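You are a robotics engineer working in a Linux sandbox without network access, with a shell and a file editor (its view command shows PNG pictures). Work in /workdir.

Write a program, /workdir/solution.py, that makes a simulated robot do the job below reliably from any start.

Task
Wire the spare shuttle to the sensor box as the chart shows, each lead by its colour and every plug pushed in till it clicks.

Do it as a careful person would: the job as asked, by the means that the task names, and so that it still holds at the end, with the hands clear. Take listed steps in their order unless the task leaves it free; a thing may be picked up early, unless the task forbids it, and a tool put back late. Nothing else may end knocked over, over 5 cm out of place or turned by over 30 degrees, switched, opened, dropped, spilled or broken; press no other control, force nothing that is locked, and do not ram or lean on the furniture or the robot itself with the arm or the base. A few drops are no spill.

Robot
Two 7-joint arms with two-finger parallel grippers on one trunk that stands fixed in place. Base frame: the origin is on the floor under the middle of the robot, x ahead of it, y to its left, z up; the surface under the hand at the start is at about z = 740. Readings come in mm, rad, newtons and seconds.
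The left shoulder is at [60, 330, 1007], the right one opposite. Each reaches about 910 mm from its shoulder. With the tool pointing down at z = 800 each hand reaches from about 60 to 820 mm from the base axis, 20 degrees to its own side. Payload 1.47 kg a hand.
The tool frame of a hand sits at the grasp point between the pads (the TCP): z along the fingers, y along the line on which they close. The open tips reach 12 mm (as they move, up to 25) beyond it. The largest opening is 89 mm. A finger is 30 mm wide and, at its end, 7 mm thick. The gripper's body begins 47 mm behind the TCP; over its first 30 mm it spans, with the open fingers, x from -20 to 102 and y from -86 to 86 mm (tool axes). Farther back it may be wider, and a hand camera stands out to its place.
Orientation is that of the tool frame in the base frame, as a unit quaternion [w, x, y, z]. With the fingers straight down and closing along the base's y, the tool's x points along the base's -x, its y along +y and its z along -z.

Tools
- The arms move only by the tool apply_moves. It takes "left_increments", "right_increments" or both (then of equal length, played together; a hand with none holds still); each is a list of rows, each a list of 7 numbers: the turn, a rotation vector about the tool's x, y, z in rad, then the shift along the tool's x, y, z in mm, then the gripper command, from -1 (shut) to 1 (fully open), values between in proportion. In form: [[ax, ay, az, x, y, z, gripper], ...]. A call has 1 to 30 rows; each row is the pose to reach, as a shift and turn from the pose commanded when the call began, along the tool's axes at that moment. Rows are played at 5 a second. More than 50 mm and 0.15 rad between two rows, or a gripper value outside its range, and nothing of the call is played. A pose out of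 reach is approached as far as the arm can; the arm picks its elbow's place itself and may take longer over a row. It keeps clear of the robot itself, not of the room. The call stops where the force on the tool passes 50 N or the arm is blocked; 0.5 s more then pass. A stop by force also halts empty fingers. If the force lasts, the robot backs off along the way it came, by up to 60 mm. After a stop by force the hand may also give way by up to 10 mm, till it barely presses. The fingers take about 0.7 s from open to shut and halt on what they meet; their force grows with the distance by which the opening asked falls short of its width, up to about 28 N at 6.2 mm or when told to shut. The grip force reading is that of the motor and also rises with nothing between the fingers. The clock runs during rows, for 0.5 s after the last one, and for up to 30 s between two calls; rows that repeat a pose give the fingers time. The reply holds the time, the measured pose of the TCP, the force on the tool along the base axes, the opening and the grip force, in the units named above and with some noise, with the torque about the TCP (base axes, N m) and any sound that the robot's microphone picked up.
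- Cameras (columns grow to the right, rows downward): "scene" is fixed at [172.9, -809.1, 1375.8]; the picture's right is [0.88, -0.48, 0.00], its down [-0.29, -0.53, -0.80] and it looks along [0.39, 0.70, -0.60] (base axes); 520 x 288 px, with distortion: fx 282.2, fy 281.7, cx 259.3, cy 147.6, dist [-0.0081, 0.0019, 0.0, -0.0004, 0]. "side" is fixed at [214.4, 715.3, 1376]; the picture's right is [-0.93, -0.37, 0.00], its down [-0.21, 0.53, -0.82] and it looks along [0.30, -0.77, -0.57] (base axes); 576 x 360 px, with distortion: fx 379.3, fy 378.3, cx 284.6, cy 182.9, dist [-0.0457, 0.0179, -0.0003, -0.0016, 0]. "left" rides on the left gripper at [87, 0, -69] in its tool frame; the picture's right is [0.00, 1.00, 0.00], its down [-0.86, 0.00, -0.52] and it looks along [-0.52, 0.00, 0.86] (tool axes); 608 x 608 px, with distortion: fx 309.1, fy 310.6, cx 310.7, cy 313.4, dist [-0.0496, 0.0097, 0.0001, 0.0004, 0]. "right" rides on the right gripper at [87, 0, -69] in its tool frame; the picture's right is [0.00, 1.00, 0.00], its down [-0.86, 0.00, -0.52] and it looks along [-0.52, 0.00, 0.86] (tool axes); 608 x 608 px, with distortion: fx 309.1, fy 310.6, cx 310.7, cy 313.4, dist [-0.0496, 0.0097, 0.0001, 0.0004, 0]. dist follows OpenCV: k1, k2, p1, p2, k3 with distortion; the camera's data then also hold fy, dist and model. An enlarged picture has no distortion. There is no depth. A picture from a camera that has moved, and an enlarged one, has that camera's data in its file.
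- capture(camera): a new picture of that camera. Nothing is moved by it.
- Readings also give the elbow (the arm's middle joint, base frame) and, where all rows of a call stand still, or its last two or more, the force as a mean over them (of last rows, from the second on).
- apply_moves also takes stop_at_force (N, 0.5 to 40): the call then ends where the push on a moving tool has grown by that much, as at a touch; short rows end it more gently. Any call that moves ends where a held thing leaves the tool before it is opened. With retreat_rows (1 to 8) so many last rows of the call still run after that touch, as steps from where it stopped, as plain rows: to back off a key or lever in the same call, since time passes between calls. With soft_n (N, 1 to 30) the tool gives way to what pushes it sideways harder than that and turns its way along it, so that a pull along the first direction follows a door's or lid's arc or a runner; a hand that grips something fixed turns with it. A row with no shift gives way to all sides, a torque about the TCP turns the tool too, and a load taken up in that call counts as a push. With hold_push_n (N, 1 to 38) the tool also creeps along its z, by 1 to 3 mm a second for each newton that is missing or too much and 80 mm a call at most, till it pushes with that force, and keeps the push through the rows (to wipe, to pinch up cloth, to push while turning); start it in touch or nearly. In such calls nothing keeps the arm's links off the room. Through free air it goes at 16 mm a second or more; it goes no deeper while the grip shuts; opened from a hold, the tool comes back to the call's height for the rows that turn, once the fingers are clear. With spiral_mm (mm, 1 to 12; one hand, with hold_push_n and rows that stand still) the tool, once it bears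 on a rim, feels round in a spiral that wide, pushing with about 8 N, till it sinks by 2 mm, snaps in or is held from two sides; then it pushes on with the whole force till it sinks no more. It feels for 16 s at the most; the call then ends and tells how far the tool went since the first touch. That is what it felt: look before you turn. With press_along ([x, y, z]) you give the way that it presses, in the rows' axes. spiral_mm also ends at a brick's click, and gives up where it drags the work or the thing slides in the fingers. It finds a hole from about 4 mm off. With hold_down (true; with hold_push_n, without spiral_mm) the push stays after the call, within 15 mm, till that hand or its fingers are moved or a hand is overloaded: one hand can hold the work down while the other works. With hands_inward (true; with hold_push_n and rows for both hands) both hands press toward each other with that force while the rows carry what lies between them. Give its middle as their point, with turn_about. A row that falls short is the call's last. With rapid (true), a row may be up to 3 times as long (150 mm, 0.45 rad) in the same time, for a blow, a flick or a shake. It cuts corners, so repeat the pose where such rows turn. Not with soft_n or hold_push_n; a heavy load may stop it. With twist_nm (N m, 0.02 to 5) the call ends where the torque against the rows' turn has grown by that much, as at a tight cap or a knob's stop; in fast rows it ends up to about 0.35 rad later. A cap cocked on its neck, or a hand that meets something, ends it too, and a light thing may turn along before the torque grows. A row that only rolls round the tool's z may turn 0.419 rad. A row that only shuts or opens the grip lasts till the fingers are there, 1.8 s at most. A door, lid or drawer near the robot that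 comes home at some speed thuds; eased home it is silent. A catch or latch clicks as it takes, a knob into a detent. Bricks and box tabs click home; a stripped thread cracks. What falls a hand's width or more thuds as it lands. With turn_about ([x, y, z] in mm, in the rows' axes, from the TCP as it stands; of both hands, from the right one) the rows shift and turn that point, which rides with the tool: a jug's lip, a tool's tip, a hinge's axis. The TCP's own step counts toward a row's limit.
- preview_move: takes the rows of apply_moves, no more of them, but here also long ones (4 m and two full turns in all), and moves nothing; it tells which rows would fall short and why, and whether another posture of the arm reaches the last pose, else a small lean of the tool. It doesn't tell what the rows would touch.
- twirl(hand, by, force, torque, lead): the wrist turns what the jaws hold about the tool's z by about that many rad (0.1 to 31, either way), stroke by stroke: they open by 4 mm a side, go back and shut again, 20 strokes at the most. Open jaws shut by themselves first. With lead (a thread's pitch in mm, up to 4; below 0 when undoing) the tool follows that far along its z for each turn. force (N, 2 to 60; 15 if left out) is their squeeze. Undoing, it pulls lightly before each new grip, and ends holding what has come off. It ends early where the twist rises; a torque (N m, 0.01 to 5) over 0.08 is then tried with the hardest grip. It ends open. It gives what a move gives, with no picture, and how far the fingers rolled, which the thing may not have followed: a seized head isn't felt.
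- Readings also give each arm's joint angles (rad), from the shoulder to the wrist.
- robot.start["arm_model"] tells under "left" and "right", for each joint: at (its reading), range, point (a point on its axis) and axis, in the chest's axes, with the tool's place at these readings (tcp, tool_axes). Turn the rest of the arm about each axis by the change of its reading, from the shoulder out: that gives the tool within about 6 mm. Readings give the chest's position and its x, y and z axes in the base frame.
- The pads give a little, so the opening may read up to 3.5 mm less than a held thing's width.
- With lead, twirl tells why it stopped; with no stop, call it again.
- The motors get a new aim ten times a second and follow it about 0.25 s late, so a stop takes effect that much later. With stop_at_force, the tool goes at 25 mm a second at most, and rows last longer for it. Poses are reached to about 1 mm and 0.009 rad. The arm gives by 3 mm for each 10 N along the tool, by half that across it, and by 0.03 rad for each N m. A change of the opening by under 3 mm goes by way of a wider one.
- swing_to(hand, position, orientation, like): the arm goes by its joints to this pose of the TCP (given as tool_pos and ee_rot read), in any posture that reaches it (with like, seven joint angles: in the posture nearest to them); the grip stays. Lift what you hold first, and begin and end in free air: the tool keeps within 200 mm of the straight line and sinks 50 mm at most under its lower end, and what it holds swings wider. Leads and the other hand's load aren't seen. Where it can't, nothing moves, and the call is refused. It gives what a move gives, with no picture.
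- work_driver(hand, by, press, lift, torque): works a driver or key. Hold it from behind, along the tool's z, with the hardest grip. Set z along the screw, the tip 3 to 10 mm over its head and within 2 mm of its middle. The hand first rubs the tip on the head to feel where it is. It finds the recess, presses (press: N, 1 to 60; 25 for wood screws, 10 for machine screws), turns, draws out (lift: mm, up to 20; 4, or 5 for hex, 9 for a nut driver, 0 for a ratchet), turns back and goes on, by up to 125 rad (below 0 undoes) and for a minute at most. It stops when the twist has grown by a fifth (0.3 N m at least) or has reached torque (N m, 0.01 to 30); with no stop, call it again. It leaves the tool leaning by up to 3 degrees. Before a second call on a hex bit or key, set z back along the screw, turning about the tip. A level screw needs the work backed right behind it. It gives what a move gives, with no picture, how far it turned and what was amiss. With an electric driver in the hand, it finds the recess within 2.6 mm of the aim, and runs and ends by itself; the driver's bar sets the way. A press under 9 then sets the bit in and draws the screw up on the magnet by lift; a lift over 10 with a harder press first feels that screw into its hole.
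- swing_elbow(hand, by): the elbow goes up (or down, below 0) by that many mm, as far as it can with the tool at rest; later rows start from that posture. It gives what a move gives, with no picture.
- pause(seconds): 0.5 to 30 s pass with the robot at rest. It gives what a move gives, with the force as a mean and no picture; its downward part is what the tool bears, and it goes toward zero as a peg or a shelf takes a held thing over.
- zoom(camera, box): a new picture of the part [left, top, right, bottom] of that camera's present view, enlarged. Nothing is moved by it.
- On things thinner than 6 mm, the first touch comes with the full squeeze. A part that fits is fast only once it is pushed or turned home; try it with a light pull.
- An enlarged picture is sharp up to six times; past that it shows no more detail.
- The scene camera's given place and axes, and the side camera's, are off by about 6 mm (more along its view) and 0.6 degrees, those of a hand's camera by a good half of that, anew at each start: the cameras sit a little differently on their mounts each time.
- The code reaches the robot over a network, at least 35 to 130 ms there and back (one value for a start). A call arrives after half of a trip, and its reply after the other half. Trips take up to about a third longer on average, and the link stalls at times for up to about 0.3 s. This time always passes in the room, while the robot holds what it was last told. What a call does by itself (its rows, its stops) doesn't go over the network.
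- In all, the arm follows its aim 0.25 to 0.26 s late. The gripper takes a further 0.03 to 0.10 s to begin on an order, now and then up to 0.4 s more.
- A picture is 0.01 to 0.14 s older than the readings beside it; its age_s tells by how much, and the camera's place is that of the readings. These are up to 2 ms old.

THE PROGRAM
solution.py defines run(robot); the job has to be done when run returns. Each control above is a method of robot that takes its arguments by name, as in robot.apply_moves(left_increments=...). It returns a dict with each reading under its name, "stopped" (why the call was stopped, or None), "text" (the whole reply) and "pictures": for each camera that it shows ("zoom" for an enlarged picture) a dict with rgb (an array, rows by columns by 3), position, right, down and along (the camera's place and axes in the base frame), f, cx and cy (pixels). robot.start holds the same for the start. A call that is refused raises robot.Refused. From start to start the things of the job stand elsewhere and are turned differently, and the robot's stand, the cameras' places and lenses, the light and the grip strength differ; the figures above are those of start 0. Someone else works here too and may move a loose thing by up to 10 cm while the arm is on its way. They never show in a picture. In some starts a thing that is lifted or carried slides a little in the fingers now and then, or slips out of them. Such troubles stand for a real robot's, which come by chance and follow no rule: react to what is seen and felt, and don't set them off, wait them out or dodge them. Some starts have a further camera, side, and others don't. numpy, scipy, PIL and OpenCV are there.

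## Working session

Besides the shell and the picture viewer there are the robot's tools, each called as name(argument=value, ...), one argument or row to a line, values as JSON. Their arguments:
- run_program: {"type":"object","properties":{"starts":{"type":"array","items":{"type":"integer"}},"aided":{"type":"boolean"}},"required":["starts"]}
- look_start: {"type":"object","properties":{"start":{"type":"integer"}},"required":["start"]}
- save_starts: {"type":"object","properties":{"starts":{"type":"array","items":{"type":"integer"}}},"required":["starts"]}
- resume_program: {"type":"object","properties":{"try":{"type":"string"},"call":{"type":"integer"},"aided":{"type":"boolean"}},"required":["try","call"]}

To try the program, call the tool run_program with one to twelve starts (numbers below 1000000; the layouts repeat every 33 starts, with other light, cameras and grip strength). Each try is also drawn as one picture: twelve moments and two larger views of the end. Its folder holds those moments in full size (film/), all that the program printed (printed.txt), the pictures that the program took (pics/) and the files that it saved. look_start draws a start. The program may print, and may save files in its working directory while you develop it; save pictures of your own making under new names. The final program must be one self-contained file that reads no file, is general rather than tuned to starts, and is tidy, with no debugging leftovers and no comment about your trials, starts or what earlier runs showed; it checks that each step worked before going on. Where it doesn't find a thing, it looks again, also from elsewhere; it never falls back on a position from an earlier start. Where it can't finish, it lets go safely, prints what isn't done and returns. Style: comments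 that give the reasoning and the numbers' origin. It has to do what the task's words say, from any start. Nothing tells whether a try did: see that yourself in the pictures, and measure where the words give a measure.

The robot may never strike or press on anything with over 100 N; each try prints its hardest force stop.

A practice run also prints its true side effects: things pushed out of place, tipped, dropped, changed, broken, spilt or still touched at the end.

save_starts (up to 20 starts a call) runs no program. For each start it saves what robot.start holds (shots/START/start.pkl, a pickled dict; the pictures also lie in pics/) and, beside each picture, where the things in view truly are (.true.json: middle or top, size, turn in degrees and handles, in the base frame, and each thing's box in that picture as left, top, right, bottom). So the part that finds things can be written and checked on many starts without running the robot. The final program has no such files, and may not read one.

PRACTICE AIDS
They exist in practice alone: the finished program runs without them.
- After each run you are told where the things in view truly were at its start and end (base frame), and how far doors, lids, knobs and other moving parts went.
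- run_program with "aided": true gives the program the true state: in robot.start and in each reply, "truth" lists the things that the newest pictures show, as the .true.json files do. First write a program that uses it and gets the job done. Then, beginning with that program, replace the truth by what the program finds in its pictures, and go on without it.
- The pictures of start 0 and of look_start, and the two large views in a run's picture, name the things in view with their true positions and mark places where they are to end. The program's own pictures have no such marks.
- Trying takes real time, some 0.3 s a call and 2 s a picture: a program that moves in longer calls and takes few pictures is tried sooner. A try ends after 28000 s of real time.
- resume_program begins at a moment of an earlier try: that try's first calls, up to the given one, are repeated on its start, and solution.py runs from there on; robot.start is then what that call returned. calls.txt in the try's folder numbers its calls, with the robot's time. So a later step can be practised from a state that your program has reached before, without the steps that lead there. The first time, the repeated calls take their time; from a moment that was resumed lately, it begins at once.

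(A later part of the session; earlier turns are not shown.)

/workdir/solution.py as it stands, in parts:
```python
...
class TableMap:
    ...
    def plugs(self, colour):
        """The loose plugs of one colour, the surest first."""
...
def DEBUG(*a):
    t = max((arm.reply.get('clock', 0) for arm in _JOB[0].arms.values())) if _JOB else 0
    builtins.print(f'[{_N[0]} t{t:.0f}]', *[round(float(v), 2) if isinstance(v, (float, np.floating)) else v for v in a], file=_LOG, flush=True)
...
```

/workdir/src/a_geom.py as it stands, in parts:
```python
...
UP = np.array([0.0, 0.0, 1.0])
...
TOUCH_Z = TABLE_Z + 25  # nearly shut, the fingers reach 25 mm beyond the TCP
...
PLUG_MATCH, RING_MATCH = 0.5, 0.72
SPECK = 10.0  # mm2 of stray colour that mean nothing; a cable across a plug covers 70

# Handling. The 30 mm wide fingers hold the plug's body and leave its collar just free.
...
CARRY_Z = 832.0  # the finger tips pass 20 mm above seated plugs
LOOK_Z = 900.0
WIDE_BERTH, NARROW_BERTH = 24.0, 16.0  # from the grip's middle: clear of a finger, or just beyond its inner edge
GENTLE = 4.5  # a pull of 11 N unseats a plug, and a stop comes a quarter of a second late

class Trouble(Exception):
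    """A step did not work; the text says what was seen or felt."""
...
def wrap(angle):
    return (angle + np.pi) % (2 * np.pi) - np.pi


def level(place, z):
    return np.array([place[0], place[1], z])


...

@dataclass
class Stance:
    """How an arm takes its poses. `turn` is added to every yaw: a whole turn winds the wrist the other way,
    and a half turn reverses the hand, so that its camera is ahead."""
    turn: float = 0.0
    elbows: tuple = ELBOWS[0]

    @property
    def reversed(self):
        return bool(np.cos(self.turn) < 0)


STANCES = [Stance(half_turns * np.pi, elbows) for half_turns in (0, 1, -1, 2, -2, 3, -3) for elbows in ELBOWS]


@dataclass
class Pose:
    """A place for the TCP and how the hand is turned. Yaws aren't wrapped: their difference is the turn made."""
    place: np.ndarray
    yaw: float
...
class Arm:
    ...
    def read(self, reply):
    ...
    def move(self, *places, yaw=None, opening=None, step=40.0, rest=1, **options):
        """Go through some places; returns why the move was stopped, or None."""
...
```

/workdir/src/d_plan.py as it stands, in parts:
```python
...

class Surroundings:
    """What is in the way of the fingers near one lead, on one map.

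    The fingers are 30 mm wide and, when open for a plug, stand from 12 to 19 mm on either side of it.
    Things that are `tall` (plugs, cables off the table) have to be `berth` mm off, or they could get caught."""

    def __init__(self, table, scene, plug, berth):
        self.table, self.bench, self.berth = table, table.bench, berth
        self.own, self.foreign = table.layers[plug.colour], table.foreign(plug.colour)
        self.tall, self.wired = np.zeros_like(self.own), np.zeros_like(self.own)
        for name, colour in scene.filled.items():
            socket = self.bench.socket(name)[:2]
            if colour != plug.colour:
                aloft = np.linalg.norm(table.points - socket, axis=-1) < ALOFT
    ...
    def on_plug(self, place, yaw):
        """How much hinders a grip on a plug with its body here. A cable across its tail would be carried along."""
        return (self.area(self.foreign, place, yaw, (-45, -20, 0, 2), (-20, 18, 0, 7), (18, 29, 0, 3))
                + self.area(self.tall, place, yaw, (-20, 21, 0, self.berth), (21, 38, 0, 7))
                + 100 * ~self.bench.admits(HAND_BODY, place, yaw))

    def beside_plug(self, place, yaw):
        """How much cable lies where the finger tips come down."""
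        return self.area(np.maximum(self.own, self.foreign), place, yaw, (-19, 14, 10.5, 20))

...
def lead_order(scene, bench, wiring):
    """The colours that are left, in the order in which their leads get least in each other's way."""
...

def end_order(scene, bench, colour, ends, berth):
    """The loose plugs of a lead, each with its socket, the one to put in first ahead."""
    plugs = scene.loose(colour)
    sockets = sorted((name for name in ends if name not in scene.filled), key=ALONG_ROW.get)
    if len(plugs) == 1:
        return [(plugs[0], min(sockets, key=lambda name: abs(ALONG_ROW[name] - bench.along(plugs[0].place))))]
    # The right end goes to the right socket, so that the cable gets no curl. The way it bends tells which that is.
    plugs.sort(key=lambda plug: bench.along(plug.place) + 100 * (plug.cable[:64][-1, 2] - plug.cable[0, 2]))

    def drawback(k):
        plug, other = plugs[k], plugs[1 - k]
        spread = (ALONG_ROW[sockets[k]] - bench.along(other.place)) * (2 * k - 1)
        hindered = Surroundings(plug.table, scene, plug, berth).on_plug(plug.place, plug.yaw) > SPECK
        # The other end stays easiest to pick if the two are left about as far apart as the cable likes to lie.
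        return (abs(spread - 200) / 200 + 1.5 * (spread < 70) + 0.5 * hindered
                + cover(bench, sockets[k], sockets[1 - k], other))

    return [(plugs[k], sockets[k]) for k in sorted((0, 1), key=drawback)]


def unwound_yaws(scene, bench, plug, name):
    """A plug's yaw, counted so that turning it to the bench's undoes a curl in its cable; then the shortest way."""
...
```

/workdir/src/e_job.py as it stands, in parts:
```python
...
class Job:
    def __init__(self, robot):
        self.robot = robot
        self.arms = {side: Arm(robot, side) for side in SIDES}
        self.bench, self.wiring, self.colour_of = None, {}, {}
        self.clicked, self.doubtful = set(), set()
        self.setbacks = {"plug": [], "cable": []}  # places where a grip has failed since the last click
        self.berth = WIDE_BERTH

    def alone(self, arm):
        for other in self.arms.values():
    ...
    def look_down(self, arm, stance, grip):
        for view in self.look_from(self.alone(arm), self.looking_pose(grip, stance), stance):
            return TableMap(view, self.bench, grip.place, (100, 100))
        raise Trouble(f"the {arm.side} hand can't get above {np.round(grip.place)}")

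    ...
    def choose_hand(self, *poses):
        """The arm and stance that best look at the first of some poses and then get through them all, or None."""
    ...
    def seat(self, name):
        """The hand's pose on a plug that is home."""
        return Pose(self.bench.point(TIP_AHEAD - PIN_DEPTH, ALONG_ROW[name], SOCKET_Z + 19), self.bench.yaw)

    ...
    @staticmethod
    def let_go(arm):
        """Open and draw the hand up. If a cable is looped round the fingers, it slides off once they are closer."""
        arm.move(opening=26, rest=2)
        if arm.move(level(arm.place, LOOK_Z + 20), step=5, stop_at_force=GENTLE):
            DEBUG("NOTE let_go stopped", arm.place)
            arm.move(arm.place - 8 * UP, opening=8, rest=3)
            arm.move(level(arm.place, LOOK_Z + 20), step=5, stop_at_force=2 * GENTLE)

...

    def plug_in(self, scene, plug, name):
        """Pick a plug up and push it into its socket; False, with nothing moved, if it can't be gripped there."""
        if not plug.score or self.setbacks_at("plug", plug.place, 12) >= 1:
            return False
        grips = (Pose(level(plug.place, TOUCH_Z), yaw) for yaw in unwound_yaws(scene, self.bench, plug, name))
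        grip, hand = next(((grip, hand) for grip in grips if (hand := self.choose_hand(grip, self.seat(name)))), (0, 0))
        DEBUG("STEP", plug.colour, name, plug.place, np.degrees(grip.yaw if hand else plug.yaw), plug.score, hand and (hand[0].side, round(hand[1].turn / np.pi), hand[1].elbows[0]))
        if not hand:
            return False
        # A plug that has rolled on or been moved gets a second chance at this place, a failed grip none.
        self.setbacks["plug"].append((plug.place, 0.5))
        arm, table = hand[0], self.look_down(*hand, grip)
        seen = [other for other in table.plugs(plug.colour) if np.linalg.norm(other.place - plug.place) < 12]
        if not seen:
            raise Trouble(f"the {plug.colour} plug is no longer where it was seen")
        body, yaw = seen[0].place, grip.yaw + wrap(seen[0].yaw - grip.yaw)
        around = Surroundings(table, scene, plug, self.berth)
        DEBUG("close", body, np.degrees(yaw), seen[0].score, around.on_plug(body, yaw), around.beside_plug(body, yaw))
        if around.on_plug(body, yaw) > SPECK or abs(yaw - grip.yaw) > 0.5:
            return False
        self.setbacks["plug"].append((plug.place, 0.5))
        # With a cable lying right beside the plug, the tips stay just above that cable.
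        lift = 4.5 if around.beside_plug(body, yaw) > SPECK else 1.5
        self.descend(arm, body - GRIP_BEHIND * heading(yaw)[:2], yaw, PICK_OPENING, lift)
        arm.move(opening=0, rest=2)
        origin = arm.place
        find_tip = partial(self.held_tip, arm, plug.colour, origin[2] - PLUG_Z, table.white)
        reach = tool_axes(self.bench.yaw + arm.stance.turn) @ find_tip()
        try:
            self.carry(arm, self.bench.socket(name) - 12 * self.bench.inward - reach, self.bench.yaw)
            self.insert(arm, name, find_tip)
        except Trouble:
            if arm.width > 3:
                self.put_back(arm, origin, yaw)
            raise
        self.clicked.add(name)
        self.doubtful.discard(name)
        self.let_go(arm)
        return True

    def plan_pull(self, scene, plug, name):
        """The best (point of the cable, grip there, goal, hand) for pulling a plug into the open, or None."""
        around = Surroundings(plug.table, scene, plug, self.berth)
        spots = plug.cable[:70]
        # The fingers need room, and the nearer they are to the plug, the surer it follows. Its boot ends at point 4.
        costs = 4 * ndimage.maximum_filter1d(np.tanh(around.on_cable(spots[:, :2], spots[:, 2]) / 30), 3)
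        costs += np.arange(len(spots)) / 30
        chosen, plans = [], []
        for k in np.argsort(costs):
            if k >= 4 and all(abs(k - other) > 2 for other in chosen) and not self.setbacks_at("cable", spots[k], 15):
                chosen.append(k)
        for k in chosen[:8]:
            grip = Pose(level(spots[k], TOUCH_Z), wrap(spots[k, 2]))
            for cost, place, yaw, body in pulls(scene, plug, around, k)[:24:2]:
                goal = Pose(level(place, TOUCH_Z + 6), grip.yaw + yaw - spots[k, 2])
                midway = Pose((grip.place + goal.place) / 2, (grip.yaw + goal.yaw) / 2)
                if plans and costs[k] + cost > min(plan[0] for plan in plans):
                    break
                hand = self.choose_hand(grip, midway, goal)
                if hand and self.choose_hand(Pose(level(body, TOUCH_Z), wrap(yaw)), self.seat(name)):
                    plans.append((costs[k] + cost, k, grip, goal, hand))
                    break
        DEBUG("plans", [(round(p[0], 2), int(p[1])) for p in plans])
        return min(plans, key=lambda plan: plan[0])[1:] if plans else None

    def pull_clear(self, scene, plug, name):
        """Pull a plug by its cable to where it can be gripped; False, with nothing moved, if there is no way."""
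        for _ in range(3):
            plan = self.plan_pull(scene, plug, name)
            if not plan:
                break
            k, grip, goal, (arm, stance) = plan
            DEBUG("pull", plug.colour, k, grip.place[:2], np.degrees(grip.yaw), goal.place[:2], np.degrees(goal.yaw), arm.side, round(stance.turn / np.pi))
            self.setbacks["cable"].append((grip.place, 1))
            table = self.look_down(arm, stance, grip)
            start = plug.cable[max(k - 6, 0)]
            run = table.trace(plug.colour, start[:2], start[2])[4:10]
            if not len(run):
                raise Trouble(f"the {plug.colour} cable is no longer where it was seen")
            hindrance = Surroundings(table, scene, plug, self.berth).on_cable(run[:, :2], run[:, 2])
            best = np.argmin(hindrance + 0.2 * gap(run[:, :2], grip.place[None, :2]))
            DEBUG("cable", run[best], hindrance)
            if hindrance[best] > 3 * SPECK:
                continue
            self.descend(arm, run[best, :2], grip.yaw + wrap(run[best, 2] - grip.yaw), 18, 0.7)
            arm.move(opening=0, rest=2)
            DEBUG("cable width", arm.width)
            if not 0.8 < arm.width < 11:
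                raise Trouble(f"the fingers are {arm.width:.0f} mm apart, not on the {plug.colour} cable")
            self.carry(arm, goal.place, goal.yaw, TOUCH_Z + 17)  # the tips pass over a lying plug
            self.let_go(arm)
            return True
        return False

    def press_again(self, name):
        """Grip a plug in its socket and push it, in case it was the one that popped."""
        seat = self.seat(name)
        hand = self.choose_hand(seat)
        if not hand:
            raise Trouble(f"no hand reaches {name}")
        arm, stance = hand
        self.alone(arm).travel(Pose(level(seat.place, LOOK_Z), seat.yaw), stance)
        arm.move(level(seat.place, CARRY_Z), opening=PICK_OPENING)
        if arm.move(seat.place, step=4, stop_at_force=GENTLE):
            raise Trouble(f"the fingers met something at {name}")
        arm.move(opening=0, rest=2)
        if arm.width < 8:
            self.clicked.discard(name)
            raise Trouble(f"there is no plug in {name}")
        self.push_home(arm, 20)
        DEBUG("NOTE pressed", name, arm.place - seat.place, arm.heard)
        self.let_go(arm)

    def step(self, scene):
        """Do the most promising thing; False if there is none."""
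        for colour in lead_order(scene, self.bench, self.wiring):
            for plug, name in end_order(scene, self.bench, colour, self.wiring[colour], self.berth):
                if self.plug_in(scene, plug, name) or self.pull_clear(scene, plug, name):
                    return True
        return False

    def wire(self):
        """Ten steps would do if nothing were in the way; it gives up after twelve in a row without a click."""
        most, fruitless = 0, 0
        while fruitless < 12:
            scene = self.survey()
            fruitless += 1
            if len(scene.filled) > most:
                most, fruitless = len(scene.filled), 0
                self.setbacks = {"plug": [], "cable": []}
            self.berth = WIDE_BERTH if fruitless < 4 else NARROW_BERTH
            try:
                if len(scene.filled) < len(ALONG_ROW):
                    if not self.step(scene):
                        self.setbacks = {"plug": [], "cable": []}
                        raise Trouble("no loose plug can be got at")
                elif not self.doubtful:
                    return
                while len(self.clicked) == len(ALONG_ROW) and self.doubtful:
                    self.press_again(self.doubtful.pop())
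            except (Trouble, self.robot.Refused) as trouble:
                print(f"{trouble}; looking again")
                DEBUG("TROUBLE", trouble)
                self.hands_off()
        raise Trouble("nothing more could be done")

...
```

```bash
cd /workdir && python3 - <<'EOF'
import re
def sub(path, old, new, n=1):
    s=open(path).read(); assert s.count(old)>=1,(path,old); assert n==0 or s.count(old)==n,(path,old,s.count(old)); open(path,'w').write(s.replace(old,new))
A,D,E='src/a_geom.py','src/d_plan.py','src/e_job.py'
sub(A,'''SPECK = 10.0  # mm2 of stray colour that mean nothing; a cable across a plug covers 70
''','''SPECK = 10.0  # mm2 of stray colour that mean nothing; a cable across a plug's pin covers 18, across its body 45
''')
sub(A,'''WIDE_BERTH, NARROW_BERTH = 24.0, 16.0  # from the grip's middle: clear of a finger, or just beyond its inner edge
''','')
sub(D,'''class Surroundings:
    """What is in the way of the fingers near one lead, on one map.

    The fingers are 30 mm wide and, when open for a plug, stand from 12 to 19 mm on either side of it.
    Things that are `tall` (plugs, cables off the table) have to be `berth` mm off, or they could get caught."""
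''','''@dataclass
class Care:
    """How choosy a step is: the berth given to tall things, the hindrance put up with and the dearest pull."""
    berth: float
    stray: float
    cost: float


# At first the fingers have to be clear of everything. Failing that, tall things need only be beyond their inner
# edges and a cable may lie across the plug's pin or tail. Last, any pull will do that keeps off the fixtures.
CHOOSY, LENIENT, LAST_RESORT = Care(24, SPECK, 4), Care(16, 3 * SPECK, 4), Care(16, 3 * SPECK, 9)


class Surroundings:
    """What is in the way of the fingers near one lead, on one map.

    The fingers are 30 mm wide and, when open for a plug, stand from 12 to 19 mm on either side of it.
    Things that are `tall` (plugs, cables off the table) have to be `berth` mm off, or they could get caught."""
''')
sub(D,'''(-45, -20, 0, 2), (-20, 18, 0, 7), (18, 29, 0, 3))''','''(-45, -11, 0, 2), (-11, 18, 0, 5), (18, 29, 0, 2))''')
sub(D,'''def end_order(scene, bench, colour, ends, berth):''','''def end_order(scene, bench, colour, ends):''')
sub(D,'''Surroundings(plug.table, scene, plug, berth).on_plug''','''Surroundings(plug.table, scene, plug, CHOOSY.berth).on_plug''')
sub(E,'''        self.berth = WIDE_BERTH

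''','''
''')
sub(E,'''    def let_go(arm):
        """Open and draw the hand up. If a cable is looped round the fingers, it slides off once they are closer."""
        arm.move(opening=26, rest=2)
        if arm.move(level(arm.place, LOOK_Z + 20), step=5, stop_at_force=GENTLE):
            DEBUG("NOTE let_go stopped", arm.place)
            arm.move(arm.place - 8 * UP, opening=8, rest=3)
''','''    def let_go(arm, ease=0.0):
        """Open, shift by `ease` and draw the hand up. A cable looped round the fingers slides off if they close."""
        arm.move(opening=26, rest=2)
        if arm.move(arm.place + ease, level(arm.place + ease, LOOK_Z + 20), step=5, stop_at_force=GENTLE):
            DEBUG("NOTE let_go stopped", arm.place)
            arm.move(arm.place - 8 * UP, opening=8 if arm.place[2] > CARRY_Z else 26, rest=3)
''')
sub(E,'''        self.doubtful.discard(name)
        self.let_go(arm)
''','''        self.doubtful.discard(name)
        self.let_go(arm, -WIND_UP * self.bench.inward)
''')
sub(E,'''arm.place - seat.place, arm.heard)
        self.let_go(arm)
''','''arm.place - seat.place, arm.heard)
        self.let_go(arm, -WIND_UP * self.bench.inward)
''')
sub(A,'''GENTLE = 4.5''','''WIND_UP = 9.0  # after a push the hand is aimed up to 7 mm beyond where it is, and would rub on the box
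GENTLE = 4.5''')
sub(E,'''    def plug_in(self, scene, plug, name):''','''    def plug_in(self, scene, plug, name, care):''')
sub(E,'''        grips = (Pose(level(plug.place, TOUCH_Z), yaw) for yaw in unwound_yaws(scene, self.bench, plug, name))
        grip, hand = next(((grip, hand) for grip in grips if (hand := self.choose_hand(grip, self.seat(name)))), (0, 0))
        DEBUG("STEP", plug.colour, name, plug.place, np.degrees(grip.yaw if hand else plug.yaw), plug.score, hand and (hand[0].side, round(hand[1].turn / np.pi), hand[1].elbows[0]))
        if not hand:
            return False
        # A plug that has rolled on or been moved gets a second chance at this place, a failed grip none.
        self.setbacks["plug"].append((plug.place, 0.5))
        arm, table = hand[0], self.look_down(*hand, grip)
        seen = [other for other in table.plugs(plug.colour) if np.linalg.norm(other.place - plug.place) < 12]
        if not seen:
            raise Trouble(f"the {plug.colour} plug is no longer where it was seen")
        body, yaw = seen[0].place, grip.yaw + wrap(seen[0].yaw - grip.yaw)
        around = Surroundings(table, scene, plug, self.berth)
        DEBUG("close", body, np.degrees(yaw), seen[0].score, around.on_plug(body, yaw), around.beside_plug(body, yaw))
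        if around.on_plug(body, yaw) > SPECK or abs(yaw - grip.yaw) > 0.5:
            return False
        self.setbacks["plug"].append((plug.place, 0.5))
''','''        for yaw in unwound_yaws(scene, self.bench, plug, name):
            grip = Pose(level(plug.place, TOUCH_Z), yaw)
            hand = self.choose_hand(grip, self.seat(name))
            DEBUG("STEP", plug.colour, name, plug.place, np.degrees(yaw), plug.score, hand and (hand[0].side, round(hand[1].turn / np.pi), hand[1].elbows[0]), care.berth, care.cost)
            if hand:
                break
        else:
            return False
        arm, table = hand[0], self.look_down(*hand, grip)
        seen = next((other for other in table.plugs(plug.colour) if np.linalg.norm(other.place - plug.place) < 12), plug)
        body, yaw = seen.place, grip.yaw + wrap(seen.yaw - grip.yaw)
        around = Surroundings(table, scene, plug, care.berth)
        DEBUG("close", body, np.degrees(yaw), seen is not plug and seen.score, around.on_plug(body, yaw), around.beside_plug(body, yaw))
        if around.on_plug(body, yaw) > care.stray or abs(yaw - grip.yaw) > 0.5:
            return False
        # A plug that has rolled on or been moved gets a second chance at this place, a failed grip none.
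        self.setbacks["plug"].append((plug.place, 0.5 if seen is plug else 1))
        if seen is plug:
            raise Trouble(f"the {plug.colour} plug is no longer where it was seen")
''')
sub(E,'''    def plan_pull(self, scene, plug, name):''','''    def plan_pull(self, scene, plug, name, care):''')
sub(E,'''Surroundings(plug.table, scene, plug, self.berth)''','''Surroundings(plug.table, scene, plug, care.berth)''')
sub(E,'''        chosen, plans = [], []
''','''        chosen, best, bound = [], None, care.cost
''')
sub(E,'''        for k in chosen[:8]:
''','''        for k in (k for k in chosen if costs[k] < bound):
''')
sub(E,'''                if plans and costs[k] + cost > min(plan[0] for plan in plans):
                    break
''','''                if costs[k] + cost > bound:
                    break
''')
sub(E,'''                    plans.append((costs[k] + cost, k, grip, goal, hand))
                    break
        DEBUG("plans", [(round(p[0], 2), int(p[1])) for p in plans])
        return min(plans, key=lambda plan: plan[0])[1:] if plans else None
''','''                    best, bound = (k, grip, goal, hand), costs[k] + cost
                    break
        DEBUG("plans", best and best[0], bound)
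        return best
''')
sub(E,'''    def pull_clear(self, scene, plug, name):''','''    def pull_clear(self, scene, plug, name, care):''')
sub(E,'''        for _ in range(3):
            plan = self.plan_pull(scene, plug, name)
            if not plan:
                break
''','''        while plan := self.plan_pull(scene, plug, name, care):
''')
sub(E,'''Surroundings(table, scene, plug, self.berth).on_cable''','''Surroundings(table, scene, plug, care.berth).on_cable''')
sub(E,'''    def step(self, scene):
        """Do the most promising thing; False if there is none."""
        for colour in lead_order(scene, self.bench, self.wiring):
            for plug, name in end_order(scene, self.bench, colour, self.wiring[colour], self.berth):
                if self.plug_in(scene, plug, name) or self.pull_clear(scene, plug, name):
                    return True
        return False
''','''    def step(self, scene, cares):
        """Do the most promising thing; False if there is none."""
        order = lead_order(scene, self.bench, self.wiring)
        for colour, care in [*itertools.product(order, cares), *itertools.product(order, [LAST_RESORT])]:
            for plug, name in end_order(scene, self.bench, colour, self.wiring[colour]):
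                if self.plug_in(scene, plug, name, care) or self.pull_clear(scene, plug, name, care):
                    return True
        return False
''')
sub(E,'''            self.berth = WIDE_BERTH if fruitless < 4 else NARROW_BERTH
''','')
sub(E,'''if not self.step(scene):''','''if not self.step(scene, (CHOOSY, LENIENT) if fruitless < 3 else (LENIENT,)):''')
EOF
sh mk.sh && python3 -m pyflakes solution.py 2>/dev/null | head; python3 -c "import solution" ; rm -f log.txt; grep -n BERTH src/*.py
```

```text
(no output)
```

run_program(
  starts=[9,16,17,18,19,20,21,22,23,24,25,26],
)

```text
start 9: the program ran to its end; ended at 690 s after 408 calls; force stops 0; side effects: none; picture: runs/022_start9/film.png
truly, at the start (base frame, mm): yellow lead middle [347.0, -30.0, 744.0]; yellow plug middle [491.0, 44.0, 747.0], turned -83.0 degrees; yellow plug middle [476.0, -85.0, 747.0], turned -82.0 degrees; blue lead middle [281.0, 215.0, 742.0]; blue plug middle [413.0, 290.0, 747.0], turned -85.0 degrees; blue plug middle [423.0, 164.0, 747.0], turned -85.0 degrees; orange lead middle [288.0, -173.0, 743.0]; orange plug middle [380.0, -54.0, 748.0], turned -61.0 degrees; orange plug middle [447.0, -175.0, 747.0], turned -71.0 degrees; black lead middle [402.0, 67.0, 743.0]; black plug middle [550.0, 101.0, 747.0], turned -101.0 degrees; black plug middle [523.0, -24.0, 747.0], turned -100.0 degrees; green lead middle [353.0, -325.0, 743.0]; green plug middle [503.0, -357.0, 747.0], turned -128.0 degrees; green plug middle [424.0, -459.0, 747.0], turned -127.0 degrees
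truly, at the end (base frame, mm): yellow lead middle [447.0, -85.0, 757.0]; yellow plug middle [569.0, 50.0, 780.0], turned -90.0 degrees; yellow plug middle [570.0, -225.0, 780.0], turned -90.0 degrees; blue lead middle [444.0, 139.0, 759.0]; blue plug middle [569.0, 270.0, 780.0], turned -90.0 degrees; blue plug middle [569.0, 10.0, 780.0], turned -90.0 degrees; orange lead middle [447.0, -166.0, 757.0]; orange plug middle [569.0, -30.0, 780.0], turned -90.0 degrees; orange plug middle [570.0, -305.0, 780.0], turned -90.0 degrees; black lead middle [441.0, 55.0, 758.0]; black plug middle [569.0, 170.0, 780.0], turned -90.0 degrees; black plug middle [570.0, -70.0, 780.0], turned -90.0 degrees; green lead middle [446.0, -245.0, 759.0]; green plug middle [569.0, -110.0, 780.0], turned -90.0 degrees; green plug middle [570.0, -385.0, 780.0], turned -90.0 degrees
all ten plugs are in

start 16: the program ran to its end; ended at 784 s after 465 calls; force stops 0; side effects: none; picture: runs/022_start16/film.png
truly, at the start (base frame, mm): yellow lead middle [495.0, -9.0, 743.0]; yellow plug middle [641.0, 45.0, 747.0], turned -98.0 degrees; yellow plug middle [623.0, -82.0, 747.0], turned -98.0 degrees; blue lead middle [499.0, 390.0, 743.0]; blue plug middle [646.0, 431.0, 747.0], turned -99.0 degrees; blue plug middle [625.0, 305.0, 747.0], turned -99.0 degrees; orange lead middle [439.0, -293.0, 744.0]; orange plug middle [521.0, -165.0, 747.0], turned -56.0 degrees; orange plug middle [591.0, -273.0, 747.0], turned -59.0 degrees; black lead middle [387.0, 166.0, 742.0]; black plug middle [538.0, 186.0, 747.0], turned -107.0 degrees; black plug middle [501.0, 64.0, 747.0], turned -107.0 degrees; green lead middle [489.0, -389.0, 744.0]; green plug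 middle [632.0, -341.0, 747.0], turned -92.0 degrees; green plug middle [621.0, -468.0, 747.0], turned -96.0 degrees
truly, at the end (base frame, mm): yellow lead middle [547.0, -91.0, 756.0]; yellow plug middle [669.0, 50.0, 780.0], turned -90.0 degrees; yellow plug middle [669.0, -225.0, 779.0], turned -90.0 degrees; blue lead middle [544.0, 139.0, 759.0]; blue plug middle [669.0, 270.0, 780.0], turned -90.0 degrees; blue plug middle [669.0, 10.0, 780.0], turned -90.0 degrees; orange lead middle [546.0, -168.0, 758.0]; orange plug middle [669.0, -30.0, 780.0], turned -90.0 degrees; orange plug middle [670.0, -305.0, 780.0], turned -90.0 degrees; black lead middle [541.0, 48.0, 758.0]; black plug middle [669.0, 170.0, 780.0], turned -90.0 degrees; black plug middle [670.0, -70.0, 780.0], turned -90.0 degrees; green lead middle [546.0, -248.0, 758.0]; green plug middle [669.0, -110.0, 780.0], turned -90.0 degrees; green plug middle [670.0, -385.0, 780.0], turned -90.0 degrees
all ten plugs are in

start 17: the program ran to its end; ended at 762 s after 431 calls; force stops 0; side effects: none; picture: runs/022_start17/film.png
truly, at the start (base frame, mm): yellow lead middle [490.0, 177.0, 743.0]; yellow plug middle [602.0, 279.0, 747.0], turned -72.0 degrees; yellow plug middle [641.0, 158.0, 747.0], turned -72.0 degrees; blue lead middle [452.0, 448.0, 743.0]; blue plug middle [560.0, 555.0, 747.0], turned -70.0 degrees; blue plug middle [603.0, 435.0, 747.0], turned -70.0 degrees; orange lead middle [414.0, 47.0, 743.0]; orange plug middle [571.0, 99.0, 747.0], turned -111.0 degrees; orange plug middle [525.0, -20.0, 747.0], turned -111.0 degrees; black lead middle [344.0, 151.0, 738.0]; black plug middle [451.0, 260.0, 747.0], turned -70.0 degrees;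 black plug middle [495.0, 140.0, 748.0], turned -69.0 degrees; green lead middle [396.0, -258.0, 743.0]; green plug middle [508.0, -156.0, 747.0], turned -72.0 degrees; green plug middle [547.0, -277.0, 747.0], turned -72.0 degrees
truly, at the end (base frame, mm): yellow lead middle [546.0, 62.0, 758.0]; yellow plug middle [669.0, 200.0, 780.0], turned -90.0 degrees; yellow plug middle [669.0, -75.0, 780.0], turned -90.0 degrees; blue lead middle [544.0, 289.0, 759.0]; blue plug middle [669.0, 420.0, 780.0], turned -90.0 degrees; blue plug middle [669.0, 160.0, 780.0], turned -90.0 degrees; orange lead middle [552.0, -40.0, 757.0]; orange plug middle [669.0, 120.0, 780.0], turned -90.0 degrees; orange plug middle [670.0, -155.0, 780.0], turned -90.0 degrees; black lead middle [541.0, 197.0, 757.0]; black plug middle [669.0, 320.0, 780.0], turned -90.0 degrees; black plug middle [669.0, 80.0, 780.0], turned -90.0 degrees; green lead middle [546.0, -98.0, 759.0]; green plug middle [669.0, 40.0, 780.0], turned -90.0 degrees; green plug middle [670.0, -235.0, 780.0], turned -90.0 degrees
all ten plugs are in

start 18: the program ran to its end; ended at 754 s after 454 calls; force stops 0; side effects: none; picture: runs/022_start18/film.png
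truly, at the start (base frame, mm): yellow lead middle [481.0, -9.0, 743.0]; yellow plug middle [552.0, 126.0, 747.0], turned -53.0 degrees; yellow plug middle [630.0, 24.0, 747.0], turned -53.0 degrees; blue lead middle [367.0, 439.0, 741.0]; blue plug middle [515.0, 463.0, 747.0], turned -105.0 degrees; blue plug middle [483.0, 339.0, 747.0], turned -104.0 degrees; orange lead middle [363.0, 66.0, 741.0]; orange plug middle [514.0, 68.0, 748.0], turned -114.0 degrees; orange plug middle [464.0, -50.0, 748.0], turned -113.0 degrees; black lead middle [446.0, 313.0, 744.0]; black plug middle [599.0, 292.0, 747.0], turned -123.0 degrees; black plug middle [527.0, 186.0, 747.0], turned -125.0 degrees; green lead middle [492.0, -174.0, 743.0]; green plug middle [634.0, -119.0, 747.0], turned -94.0 degrees; green plug middle [626.0, -247.0, 747.0], turned -94.0 degrees
truly, at the end (base frame, mm): yellow lead middle [546.0, 14.0, 757.0]; yellow plug middle [669.0, 150.0, 780.0], turned -90.0 degrees; yellow plug middle [670.0, -125.0, 780.0], turned -90.0 degrees; blue lead middle [544.0, 238.0, 759.0]; blue plug middle [669.0, 370.0, 780.0], turned -90.0 degrees; blue plug middle [669.0, 110.0, 780.0], turned -90.0 degrees; orange lead middle [546.0, -70.0, 758.0]; orange plug middle [669.0, 70.0, 780.0], turned -90.0 degrees; orange plug middle [669.0, -205.0, 780.0], turned -90.0 degrees; black lead middle [541.0, 150.0, 758.0]; black plug middle [669.0, 270.0, 780.0], turned -90.0 degrees; black plug middle [669.0, 30.0, 780.0], turned -90.0 degrees; green lead middle [547.0, -145.0, 759.0]; green plug middle [669.0, -10.0, 780.0], turned -90.0 degrees; green plug middle [670.0, -285.0, 780.0], turned -90.0 degrees
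all ten plugs are in

start 19: the program ran to its end; ended at 707 s after 420 calls; force stops 0; side effects: none; picture: runs/022_start19/film.png
truly, at the start (base frame, mm): yellow lead middle [425.0, 35.0, 744.0]; yellow plug middle [570.0, 81.0, 747.0], turned -97.0 degrees; yellow plug middle [554.0, -47.0, 747.0], turned -97.0 degrees; blue lead middle [378.0, 165.0, 743.0]; blue plug middle [452.0, 297.0, 747.0], turned -57.0 degrees; blue plug middle [528.0, 194.0, 747.0], turned -58.0 degrees; orange lead middle [443.0, -116.0, 743.0]; orange plug middle [594.0, -99.0, 747.0], turned -108.0 degrees; orange plug middle [554.0, -220.0, 747.0], turned -108.0 degrees; black lead middle [439.0, 184.0, 744.0]; black plug middle [576.0, 251.0, 747.0], turned -89.0 degrees; black plug middle [578.0, 124.0, 747.0], turned -86.0 degrees; green lead middle [338.0, -291.0, 742.0]; green plug middle [483.0, -244.0, 747.0], turned -96.0 degrees; green plug middle [469.0, -370.0, 747.0], turned -96.0 degrees
truly, at the end (base frame, mm): yellow lead middle [497.0, -36.0, 757.0]; yellow plug middle [619.0, 100.0, 780.0], turned -90.0 degrees; yellow plug middle [620.0, -175.0, 780.0], turned -90.0 degrees; blue lead middle [502.0, 165.0, 758.0]; blue plug middle [619.0, 320.0, 780.0], turned -90.0 degrees; blue plug middle [619.0, 60.0, 780.0], turned -90.0 degrees; orange lead middle [528.0, -103.0, 769.0]; orange plug middle [619.0, 20.0, 780.0], turned -90.0 degrees; orange plug middle [620.0, -255.0, 780.0], turned -90.0 degrees; black lead middle [495.0, 120.0, 759.0]; black plug middle [619.0, 220.0, 780.0], turned -90.0 degrees; black plug middle [619.0, -20.0, 780.0], turned -90.0 degrees; green lead middle [527.0, -157.0, 763.0]; green plug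 middle [619.0, -60.0, 780.0], turned -90.0 degrees; green plug middle [619.0, -335.0, 779.0], turned -90.0 degrees
all ten plugs are in

start 20: the program ran to its end; ended at 746 s after 439 calls; force stops 0; side effects: none; picture: runs/022_start20/film.png
truly, at the start (base frame, mm): yellow lead middle [381.0, 105.0, 744.0]; yellow plug middle [520.0, 188.0, 747.0], turned -78.0 degrees; yellow plug middle [516.0, 56.0, 747.0], turned -83.0 degrees; blue lead middle [281.0, 333.0, 742.0]; blue plug middle [431.0, 358.0, 747.0], turned -105.0 degrees; blue plug middle [395.0, 229.0, 748.0], turned -107.0 degrees; orange lead middle [336.0, -171.0, 743.0]; orange plug middle [451.0, -74.0, 747.0], turned -74.0 degrees; orange plug middle [487.0, -197.0, 747.0], turned -74.0 degrees; black lead middle [387.0, 245.0, 743.0]; black plug middle [542.0, 253.0, 747.0], turned -110.0 degrees; black plug middle [486.0, 129.0, 747.0], turned -111.0 degrees; green lead middle [331.0, -313.0, 743.0]; green plug middle [475.0, -257.0, 747.0], turned -94.0 degrees; green plug middle [464.0, -384.0, 747.0], turned -95.0 degrees
truly, at the end (base frame, mm): yellow lead middle [446.0, -39.0, 759.0]; yellow plug middle [569.0, 100.0, 781.0], turned -89.0 degrees; yellow plug middle [570.0, -175.0, 780.0], turned -90.0 degrees; blue lead middle [444.0, 187.0, 758.0]; blue plug middle [569.0, 320.0, 780.0], turned -90.0 degrees; blue plug middle [569.0, 60.0, 780.0], turned -90.0 degrees; orange lead middle [447.0, -116.0, 757.0]; orange plug middle [569.0, 20.0, 780.0], turned -90.0 degrees; orange plug middle [570.0, -255.0, 780.0], turned -90.0 degrees; black lead middle [441.0, 100.0, 759.0]; black plug middle [569.0, 220.0, 780.0], turned -90.0 degrees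; black plug middle [569.0, -20.0, 780.0], turned -90.0 degrees; green lead middle [446.0, -198.0, 758.0]; green plug middle [569.0, -60.0, 780.0], turned -90.0 degrees; green plug middle [570.0, -335.0, 780.0], turned -90.0 degrees
all ten plugs are in

start 21: the program ran to its end; ended at 787 s after 461 calls; force stops 0; side effects: none; picture: runs/022_start21/film.png
truly, at the start (base frame, mm): yellow lead middle [362.0, 9.0, 743.0]; yellow plug middle [510.0, 46.0, 747.0], turned -101.0 degrees; yellow plug middle [485.0, -80.0, 747.0], turned -101.0 degrees; blue lead middle [278.0, 375.0, 742.0]; blue plug middle [430.0, 379.0, 747.0], turned -113.0 degrees; blue plug middle [380.0, 262.0, 747.0], turned -113.0 degrees; orange lead middle [287.0, -30.0, 744.0]; orange plug middle [387.0, 89.0, 747.0], turned -63.0 degrees; orange plug middle [436.0, -30.0, 748.0], turned -63.0 degrees; black lead middle [399.0, 209.0, 745.0]; black plug middle [510.0, 308.0, 747.0], turned -72.0 degrees; black plug middle [549.0, 186.0, 747.0], turned -72.0 degrees; green lead middle [396.0, -321.0, 743.0]; green plug middle [535.0, -260.0, 747.0], turned -91.0 degrees; green plug middle [532.0, -388.0, 747.0], turned -91.0 degrees
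truly, at the end (base frame, mm): yellow lead middle [446.0, 7.0, 759.0]; yellow plug middle [569.0, 150.0, 780.0], turned -90.0 degrees; yellow plug middle [569.0, -125.0, 780.0], turned -90.0 degrees; blue lead middle [444.0, 237.0, 758.0]; blue plug middle [569.0, 370.0, 780.0], turned -90.0 degrees; blue plug middle [569.0, 110.0, 780.0], turned -90.0 degrees; orange lead middle [447.0, -65.0, 757.0]; orange plug middle [569.0, 70.0, 780.0], turned -90.0 degrees; orange plug middle [570.0, -205.0, 780.0], turned -90.0 degrees; black lead middle [442.0, 154.0, 758.0]; black plug middle [569.0, 270.0, 780.0], turned -90.0 degrees; black plug middle [569.0, 30.0, 780.0], turned -90.0 degrees; green lead middle [446.0, -146.0, 758.0]; green plug middle [569.0, -10.0, 780.0], turned -90.0 degrees; green plug middle [570.0, -285.0, 780.0], turned -90.0 degrees
all ten plugs are in

start 22: the program ran to its end; ended at 889 s after 518 calls; force stops 0; side effects: none; picture: runs/022_start22/film.png
truly, at the start (base frame, mm): yellow lead middle [460.0, 114.0, 744.0]; yellow plug middle [597.0, 170.0, 747.0], turned -95.0 degrees; yellow plug middle [598.0, 42.0, 748.0], turned -90.0 degrees; blue lead middle [423.0, 434.0, 743.0]; blue plug middle [575.0, 448.0, 747.0], turned -109.0 degrees; blue plug middle [532.0, 327.0, 747.0], turned -109.0 degrees; orange lead middle [478.0, -9.0, 744.0]; orange plug middle [629.0, -7.0, 747.0], turned -115.0 degrees; orange plug middle [577.0, -125.0, 747.0], turned -114.0 degrees; black lead middle [405.0, 213.0, 744.0]; black plug middle [556.0, 260.0, 747.0], turned -96.0 degrees; black plug middle [527.0, 130.0, 747.0], turned -96.0 degrees; green lead middle [469.0, -243.0, 743.0]; green plug middle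 [620.0, -261.0, 747.0], turned -122.0 degrees; green plug middle [553.0, -370.0, 747.0], turned -122.0 degrees
truly, at the end (base frame, mm): yellow lead middle [547.0, -26.0, 758.0]; yellow plug middle [669.0, 100.0, 780.0], turned -90.0 degrees; yellow plug middle [669.0, -175.0, 780.0], turned -90.0 degrees; blue lead middle [544.0, 188.0, 759.0]; blue plug middle [669.0, 320.0, 780.0], turned -90.0 degrees; blue plug middle [669.0, 60.0, 780.0], turned -90.0 degrees; orange lead middle [547.0, -114.0, 757.0]; orange plug middle [669.0, 20.0, 780.0], turned -90.0 degrees; orange plug middle [669.0, -255.0, 780.0], turned -90.0 degrees; black lead middle [541.0, 102.0, 758.0]; black plug middle [669.0, 220.0, 780.0], turned -90.0 degrees; black plug middle [669.0, -20.0, 780.0], turned -90.0 degrees; green lead middle [597.0, -186.0, 775.0]; green plug middle [669.0, -60.0, 780.0], turned -90.0 degrees; green plug middle [669.0, -335.0, 780.0], turned -90.0 degrees
all ten plugs are in

start 23: the program ran to its end; ended at 735 s after 436 calls; force stops 0; side effects: none; picture: runs/022_start23/film.png
truly, at the start (base frame, mm): yellow lead middle [455.0, -65.0, 743.0]; yellow plug middle [592.0, 1.0, 747.0], turned -89.0 degrees; yellow plug middle [594.0, -127.0, 747.0], turned -89.0 degrees; blue lead middle [318.0, 378.0, 741.0]; blue plug middle [461.0, 428.0, 747.0], turned -95.0 degrees; blue plug middle [450.0, 303.0, 747.0], turned -95.0 degrees; orange lead middle [445.0, -134.0, 745.0]; orange plug middle [570.0, -52.0, 747.0], turned -83.0 degrees; orange plug middle [586.0, -179.0, 747.0], turned -83.0 degrees; black lead middle [362.0, 178.0, 743.0]; black plug middle [510.0, 147.0, 747.0], turned -127.0 degrees; black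 plug middle [434.0, 44.0, 747.0], turned -127.0 degrees; green lead middle [397.0, -286.0, 743.0]; green plug middle [513.0, -187.0, 747.0], turned -74.0 degrees; green plug middle [547.0, -310.0, 747.0], turned -74.0 degrees
truly, at the end (base frame, mm): yellow lead middle [497.0, -33.0, 758.0]; yellow plug middle [619.0, 100.0, 780.0], turned -90.0 degrees; yellow plug middle [620.0, -175.0, 780.0], turned -90.0 degrees; blue lead middle [494.0, 191.0, 758.0]; blue plug middle [619.0, 320.0, 780.0], turned -90.0 degrees; blue plug middle [619.0, 60.0, 780.0], turned -90.0 degrees; orange lead middle [499.0, -120.0, 757.0]; orange plug middle [619.0, 20.0, 780.0], turned -90.0 degrees; orange plug middle [620.0, -255.0, 780.0], turned -90.0 degrees; black lead middle [491.0, 96.0, 759.0]; black plug middle [619.0, 220.0, 780.0], turned -90.0 degrees; black plug middle [619.0, -20.0, 780.0], turned -90.0 degrees; green lead middle [496.0, -196.0, 758.0]; green plug middle [619.0, -60.0, 780.0], turned -90.0 degrees; green plug middle [620.0, -335.0, 780.0], turned -90.0 degrees
all ten plugs are in

start 24: the program ran to its end; ended at 724 s after 434 calls; force stops 0; side effects: none; picture: runs/022_start24/film.png
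truly, at the start (base frame, mm): yellow lead middle [407.0, 40.0, 743.0]; yellow plug middle [522.0, 136.0, 747.0], turned -76.0 degrees; yellow plug middle [559.0, 10.0, 747.0], turned -76.0 degrees; blue lead middle [379.0, 273.0, 743.0]; blue plug middle [531.0, 266.0, 747.0], turned -118.0 degrees; blue plug middle [472.0, 154.0, 747.0], turned -116.0 degrees; orange lead middle [386.0, -141.0, 743.0]; orange plug middle [538.0, -149.0, 747.0], turned -118.0 degrees; orange plug middle [477.0, -262.0, 747.0], turned -118.0 degrees; black lead middle [360.0, 193.0, 744.0]; black plug middle [513.0, 205.0, 747.0], turned -110.0 degrees; black plug middle [464.0, 82.0, 748.0], turned -111.0 degrees; green lead middle [392.0, -461.0, 743.0]; green plug middle [483.0, -340.0, 747.0], turned -62.0 degrees; green plug middle [544.0, -452.0, 747.0], turned -62.0 degrees
truly, at the end (base frame, mm): yellow lead middle [497.0, -90.0, 758.0]; yellow plug middle [619.0, 50.0, 780.0], turned -90.0 degrees; yellow plug middle [620.0, -225.0, 780.0], turned -90.0 degrees; blue lead middle [494.0, 141.0, 759.0]; blue plug middle [619.0, 270.0, 780.0], turned -90.0 degrees; blue plug middle [619.0, 10.0, 780.0], turned -90.0 degrees; orange lead middle [497.0, -159.0, 759.0]; orange plug middle [619.0, -30.0, 780.0], turned -90.0 degrees; orange plug middle [620.0, -305.0, 780.0], turned -90.0 degrees; black lead middle [491.0, 51.0, 757.0]; black plug middle [619.0, 170.0, 780.0], turned -90.0 degrees; black plug middle [619.0, -70.0, 780.0], turned -90.0 degrees; green lead middle [496.0, -248.0, 759.0]; green plug middle [620.0, -110.0, 780.0], turned -90.0 degrees; green plug middle [620.0, -385.0, 780.0], turned -90.0 degrees
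all ten plugs are in

start 25: the program ran to its end; ended at 744 s after 435 calls; force stops 0; side effects: none; picture: runs/022_start25/film.png
truly, at the start (base frame, mm): yellow lead middle [439.0, 41.0, 743.0]; yellow plug middle [579.0, 97.0, 747.0], turned -93.0 degrees; yellow plug middle [573.0, -33.0, 747.0], turned -89.0 degrees; blue lead middle [352.0, 303.0, 739.0]; blue plug middle [501.0, 331.0, 747.0], turned -104.0 degrees; blue plug middle [470.0, 208.0, 747.0], turned -104.0 degrees; orange lead middle [445.0, -104.0, 744.0]; orange plug middle [529.0, 21.0, 748.0], turned -63.0 degrees; orange plug middle [610.0, -118.0, 747.0], turned -74.0 degrees; black lead middle [375.0, 38.0, 742.0]; black plug middle [464.0, 143.0, 747.0], turned -69.0 degrees; black plug middle [533.0, 55.0, 747.0], turned -65.0 degrees; green lead middle [394.0, -263.0, 743.0]; green plug middle [546.0, -261.0, 747.0], turned -114.0 degrees; green plug middle [493.0, -378.0, 747.0], turned -114.0 degrees
truly, at the end (base frame, mm): yellow lead middle [546.0, -41.0, 757.0]; yellow plug middle [669.0, 100.0, 780.0], turned -90.0 degrees; yellow plug middle [670.0, -175.0, 780.0], turned -90.0 degrees; blue lead middle [544.0, 185.0, 757.0]; blue plug middle [669.0, 320.0, 780.0], turned -90.0 degrees; blue plug middle [669.0, 60.0, 779.0], turned -89.0 degrees; orange lead middle [546.0, -117.0, 757.0]; orange plug middle [669.0, 20.0, 780.0], turned -90.0 degrees; orange plug middle [670.0, -255.0, 780.0], turned -90.0 degrees; black lead middle [541.0, 102.0, 759.0]; black plug middle [669.0, 220.0, 780.0], turned -89.0 degrees; black plug middle [669.0, -20.0, 780.0], turned -90.0 degrees; green lead middle [546.0, -194.0, 759.0]; green plug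 middle [669.0, -60.0, 780.0], turned -90.0 degrees; green plug middle [670.0, -335.0, 780.0], turned -90.0 degrees
all ten plugs are in

start 26: the program ran to its end; ended at 1055 s after 648 calls; force stops 0; side effects: none; picture: runs/022_start26/film.png
truly, at the start (base frame, mm): yellow lead middle [411.0, 178.0, 743.0]; yellow plug middle [553.0, 223.0, 747.0], turned -105.0 degrees; yellow plug middle [540.0, 93.0, 747.0], turned -96.0 degrees; blue lead middle [288.0, 350.0, 743.0]; blue plug middle [399.0, 424.0, 747.0], turned -91.0 degrees; blue plug middle [448.0, 300.0, 747.0], turned -88.0 degrees; orange lead middle [397.0, -11.0, 743.0]; orange plug middle [549.0, -7.0, 747.0], turned -113.0 degrees; orange plug middle [498.0, -124.0, 747.0], turned -113.0 degrees; black lead middle [360.0, 335.0, 743.0]; black plug middle [513.0, 328.0, 747.0], turned -113.0 degrees; black plug middle [451.0, 210.0, 748.0], turned -123.0 degrees; green lead middle [418.0, -375.0, 743.0]; green plug middle [516.0, -259.0, 747.0], turned -65.0 degrees; green plug middle [570.0, -375.0, 747.0], turned -65.0 degrees
truly, at the end (base frame, mm): yellow lead middle [446.0, 14.0, 758.0]; yellow plug middle [569.0, 150.0, 780.0], turned -90.0 degrees; yellow plug middle [569.0, -125.0, 780.0], turned -90.0 degrees; blue lead middle [444.0, 242.0, 759.0]; blue plug middle [569.0, 370.0, 780.0], turned -90.0 degrees; blue plug middle [569.0, 110.0, 780.0], turned -90.0 degrees; orange lead middle [447.0, -69.0, 756.0]; orange plug middle [569.0, 70.0, 780.0], turned -90.0 degrees; orange plug middle [569.0, -205.0, 780.0], turned -90.0 degrees; black lead middle [441.0, 152.0, 758.0]; black plug middle [569.0, 270.0, 780.0], turned -90.0 degrees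; black plug middle [569.0, 30.0, 780.0], turned -90.0 degrees; green lead middle [494.0, -180.0, 754.0]; green plug middle [569.0, -10.0, 780.0], turned -90.0 degrees; green plug middle [623.0, -374.0, 748.0], turned -137.0 degrees
not done: no plug in END SENSOR
```

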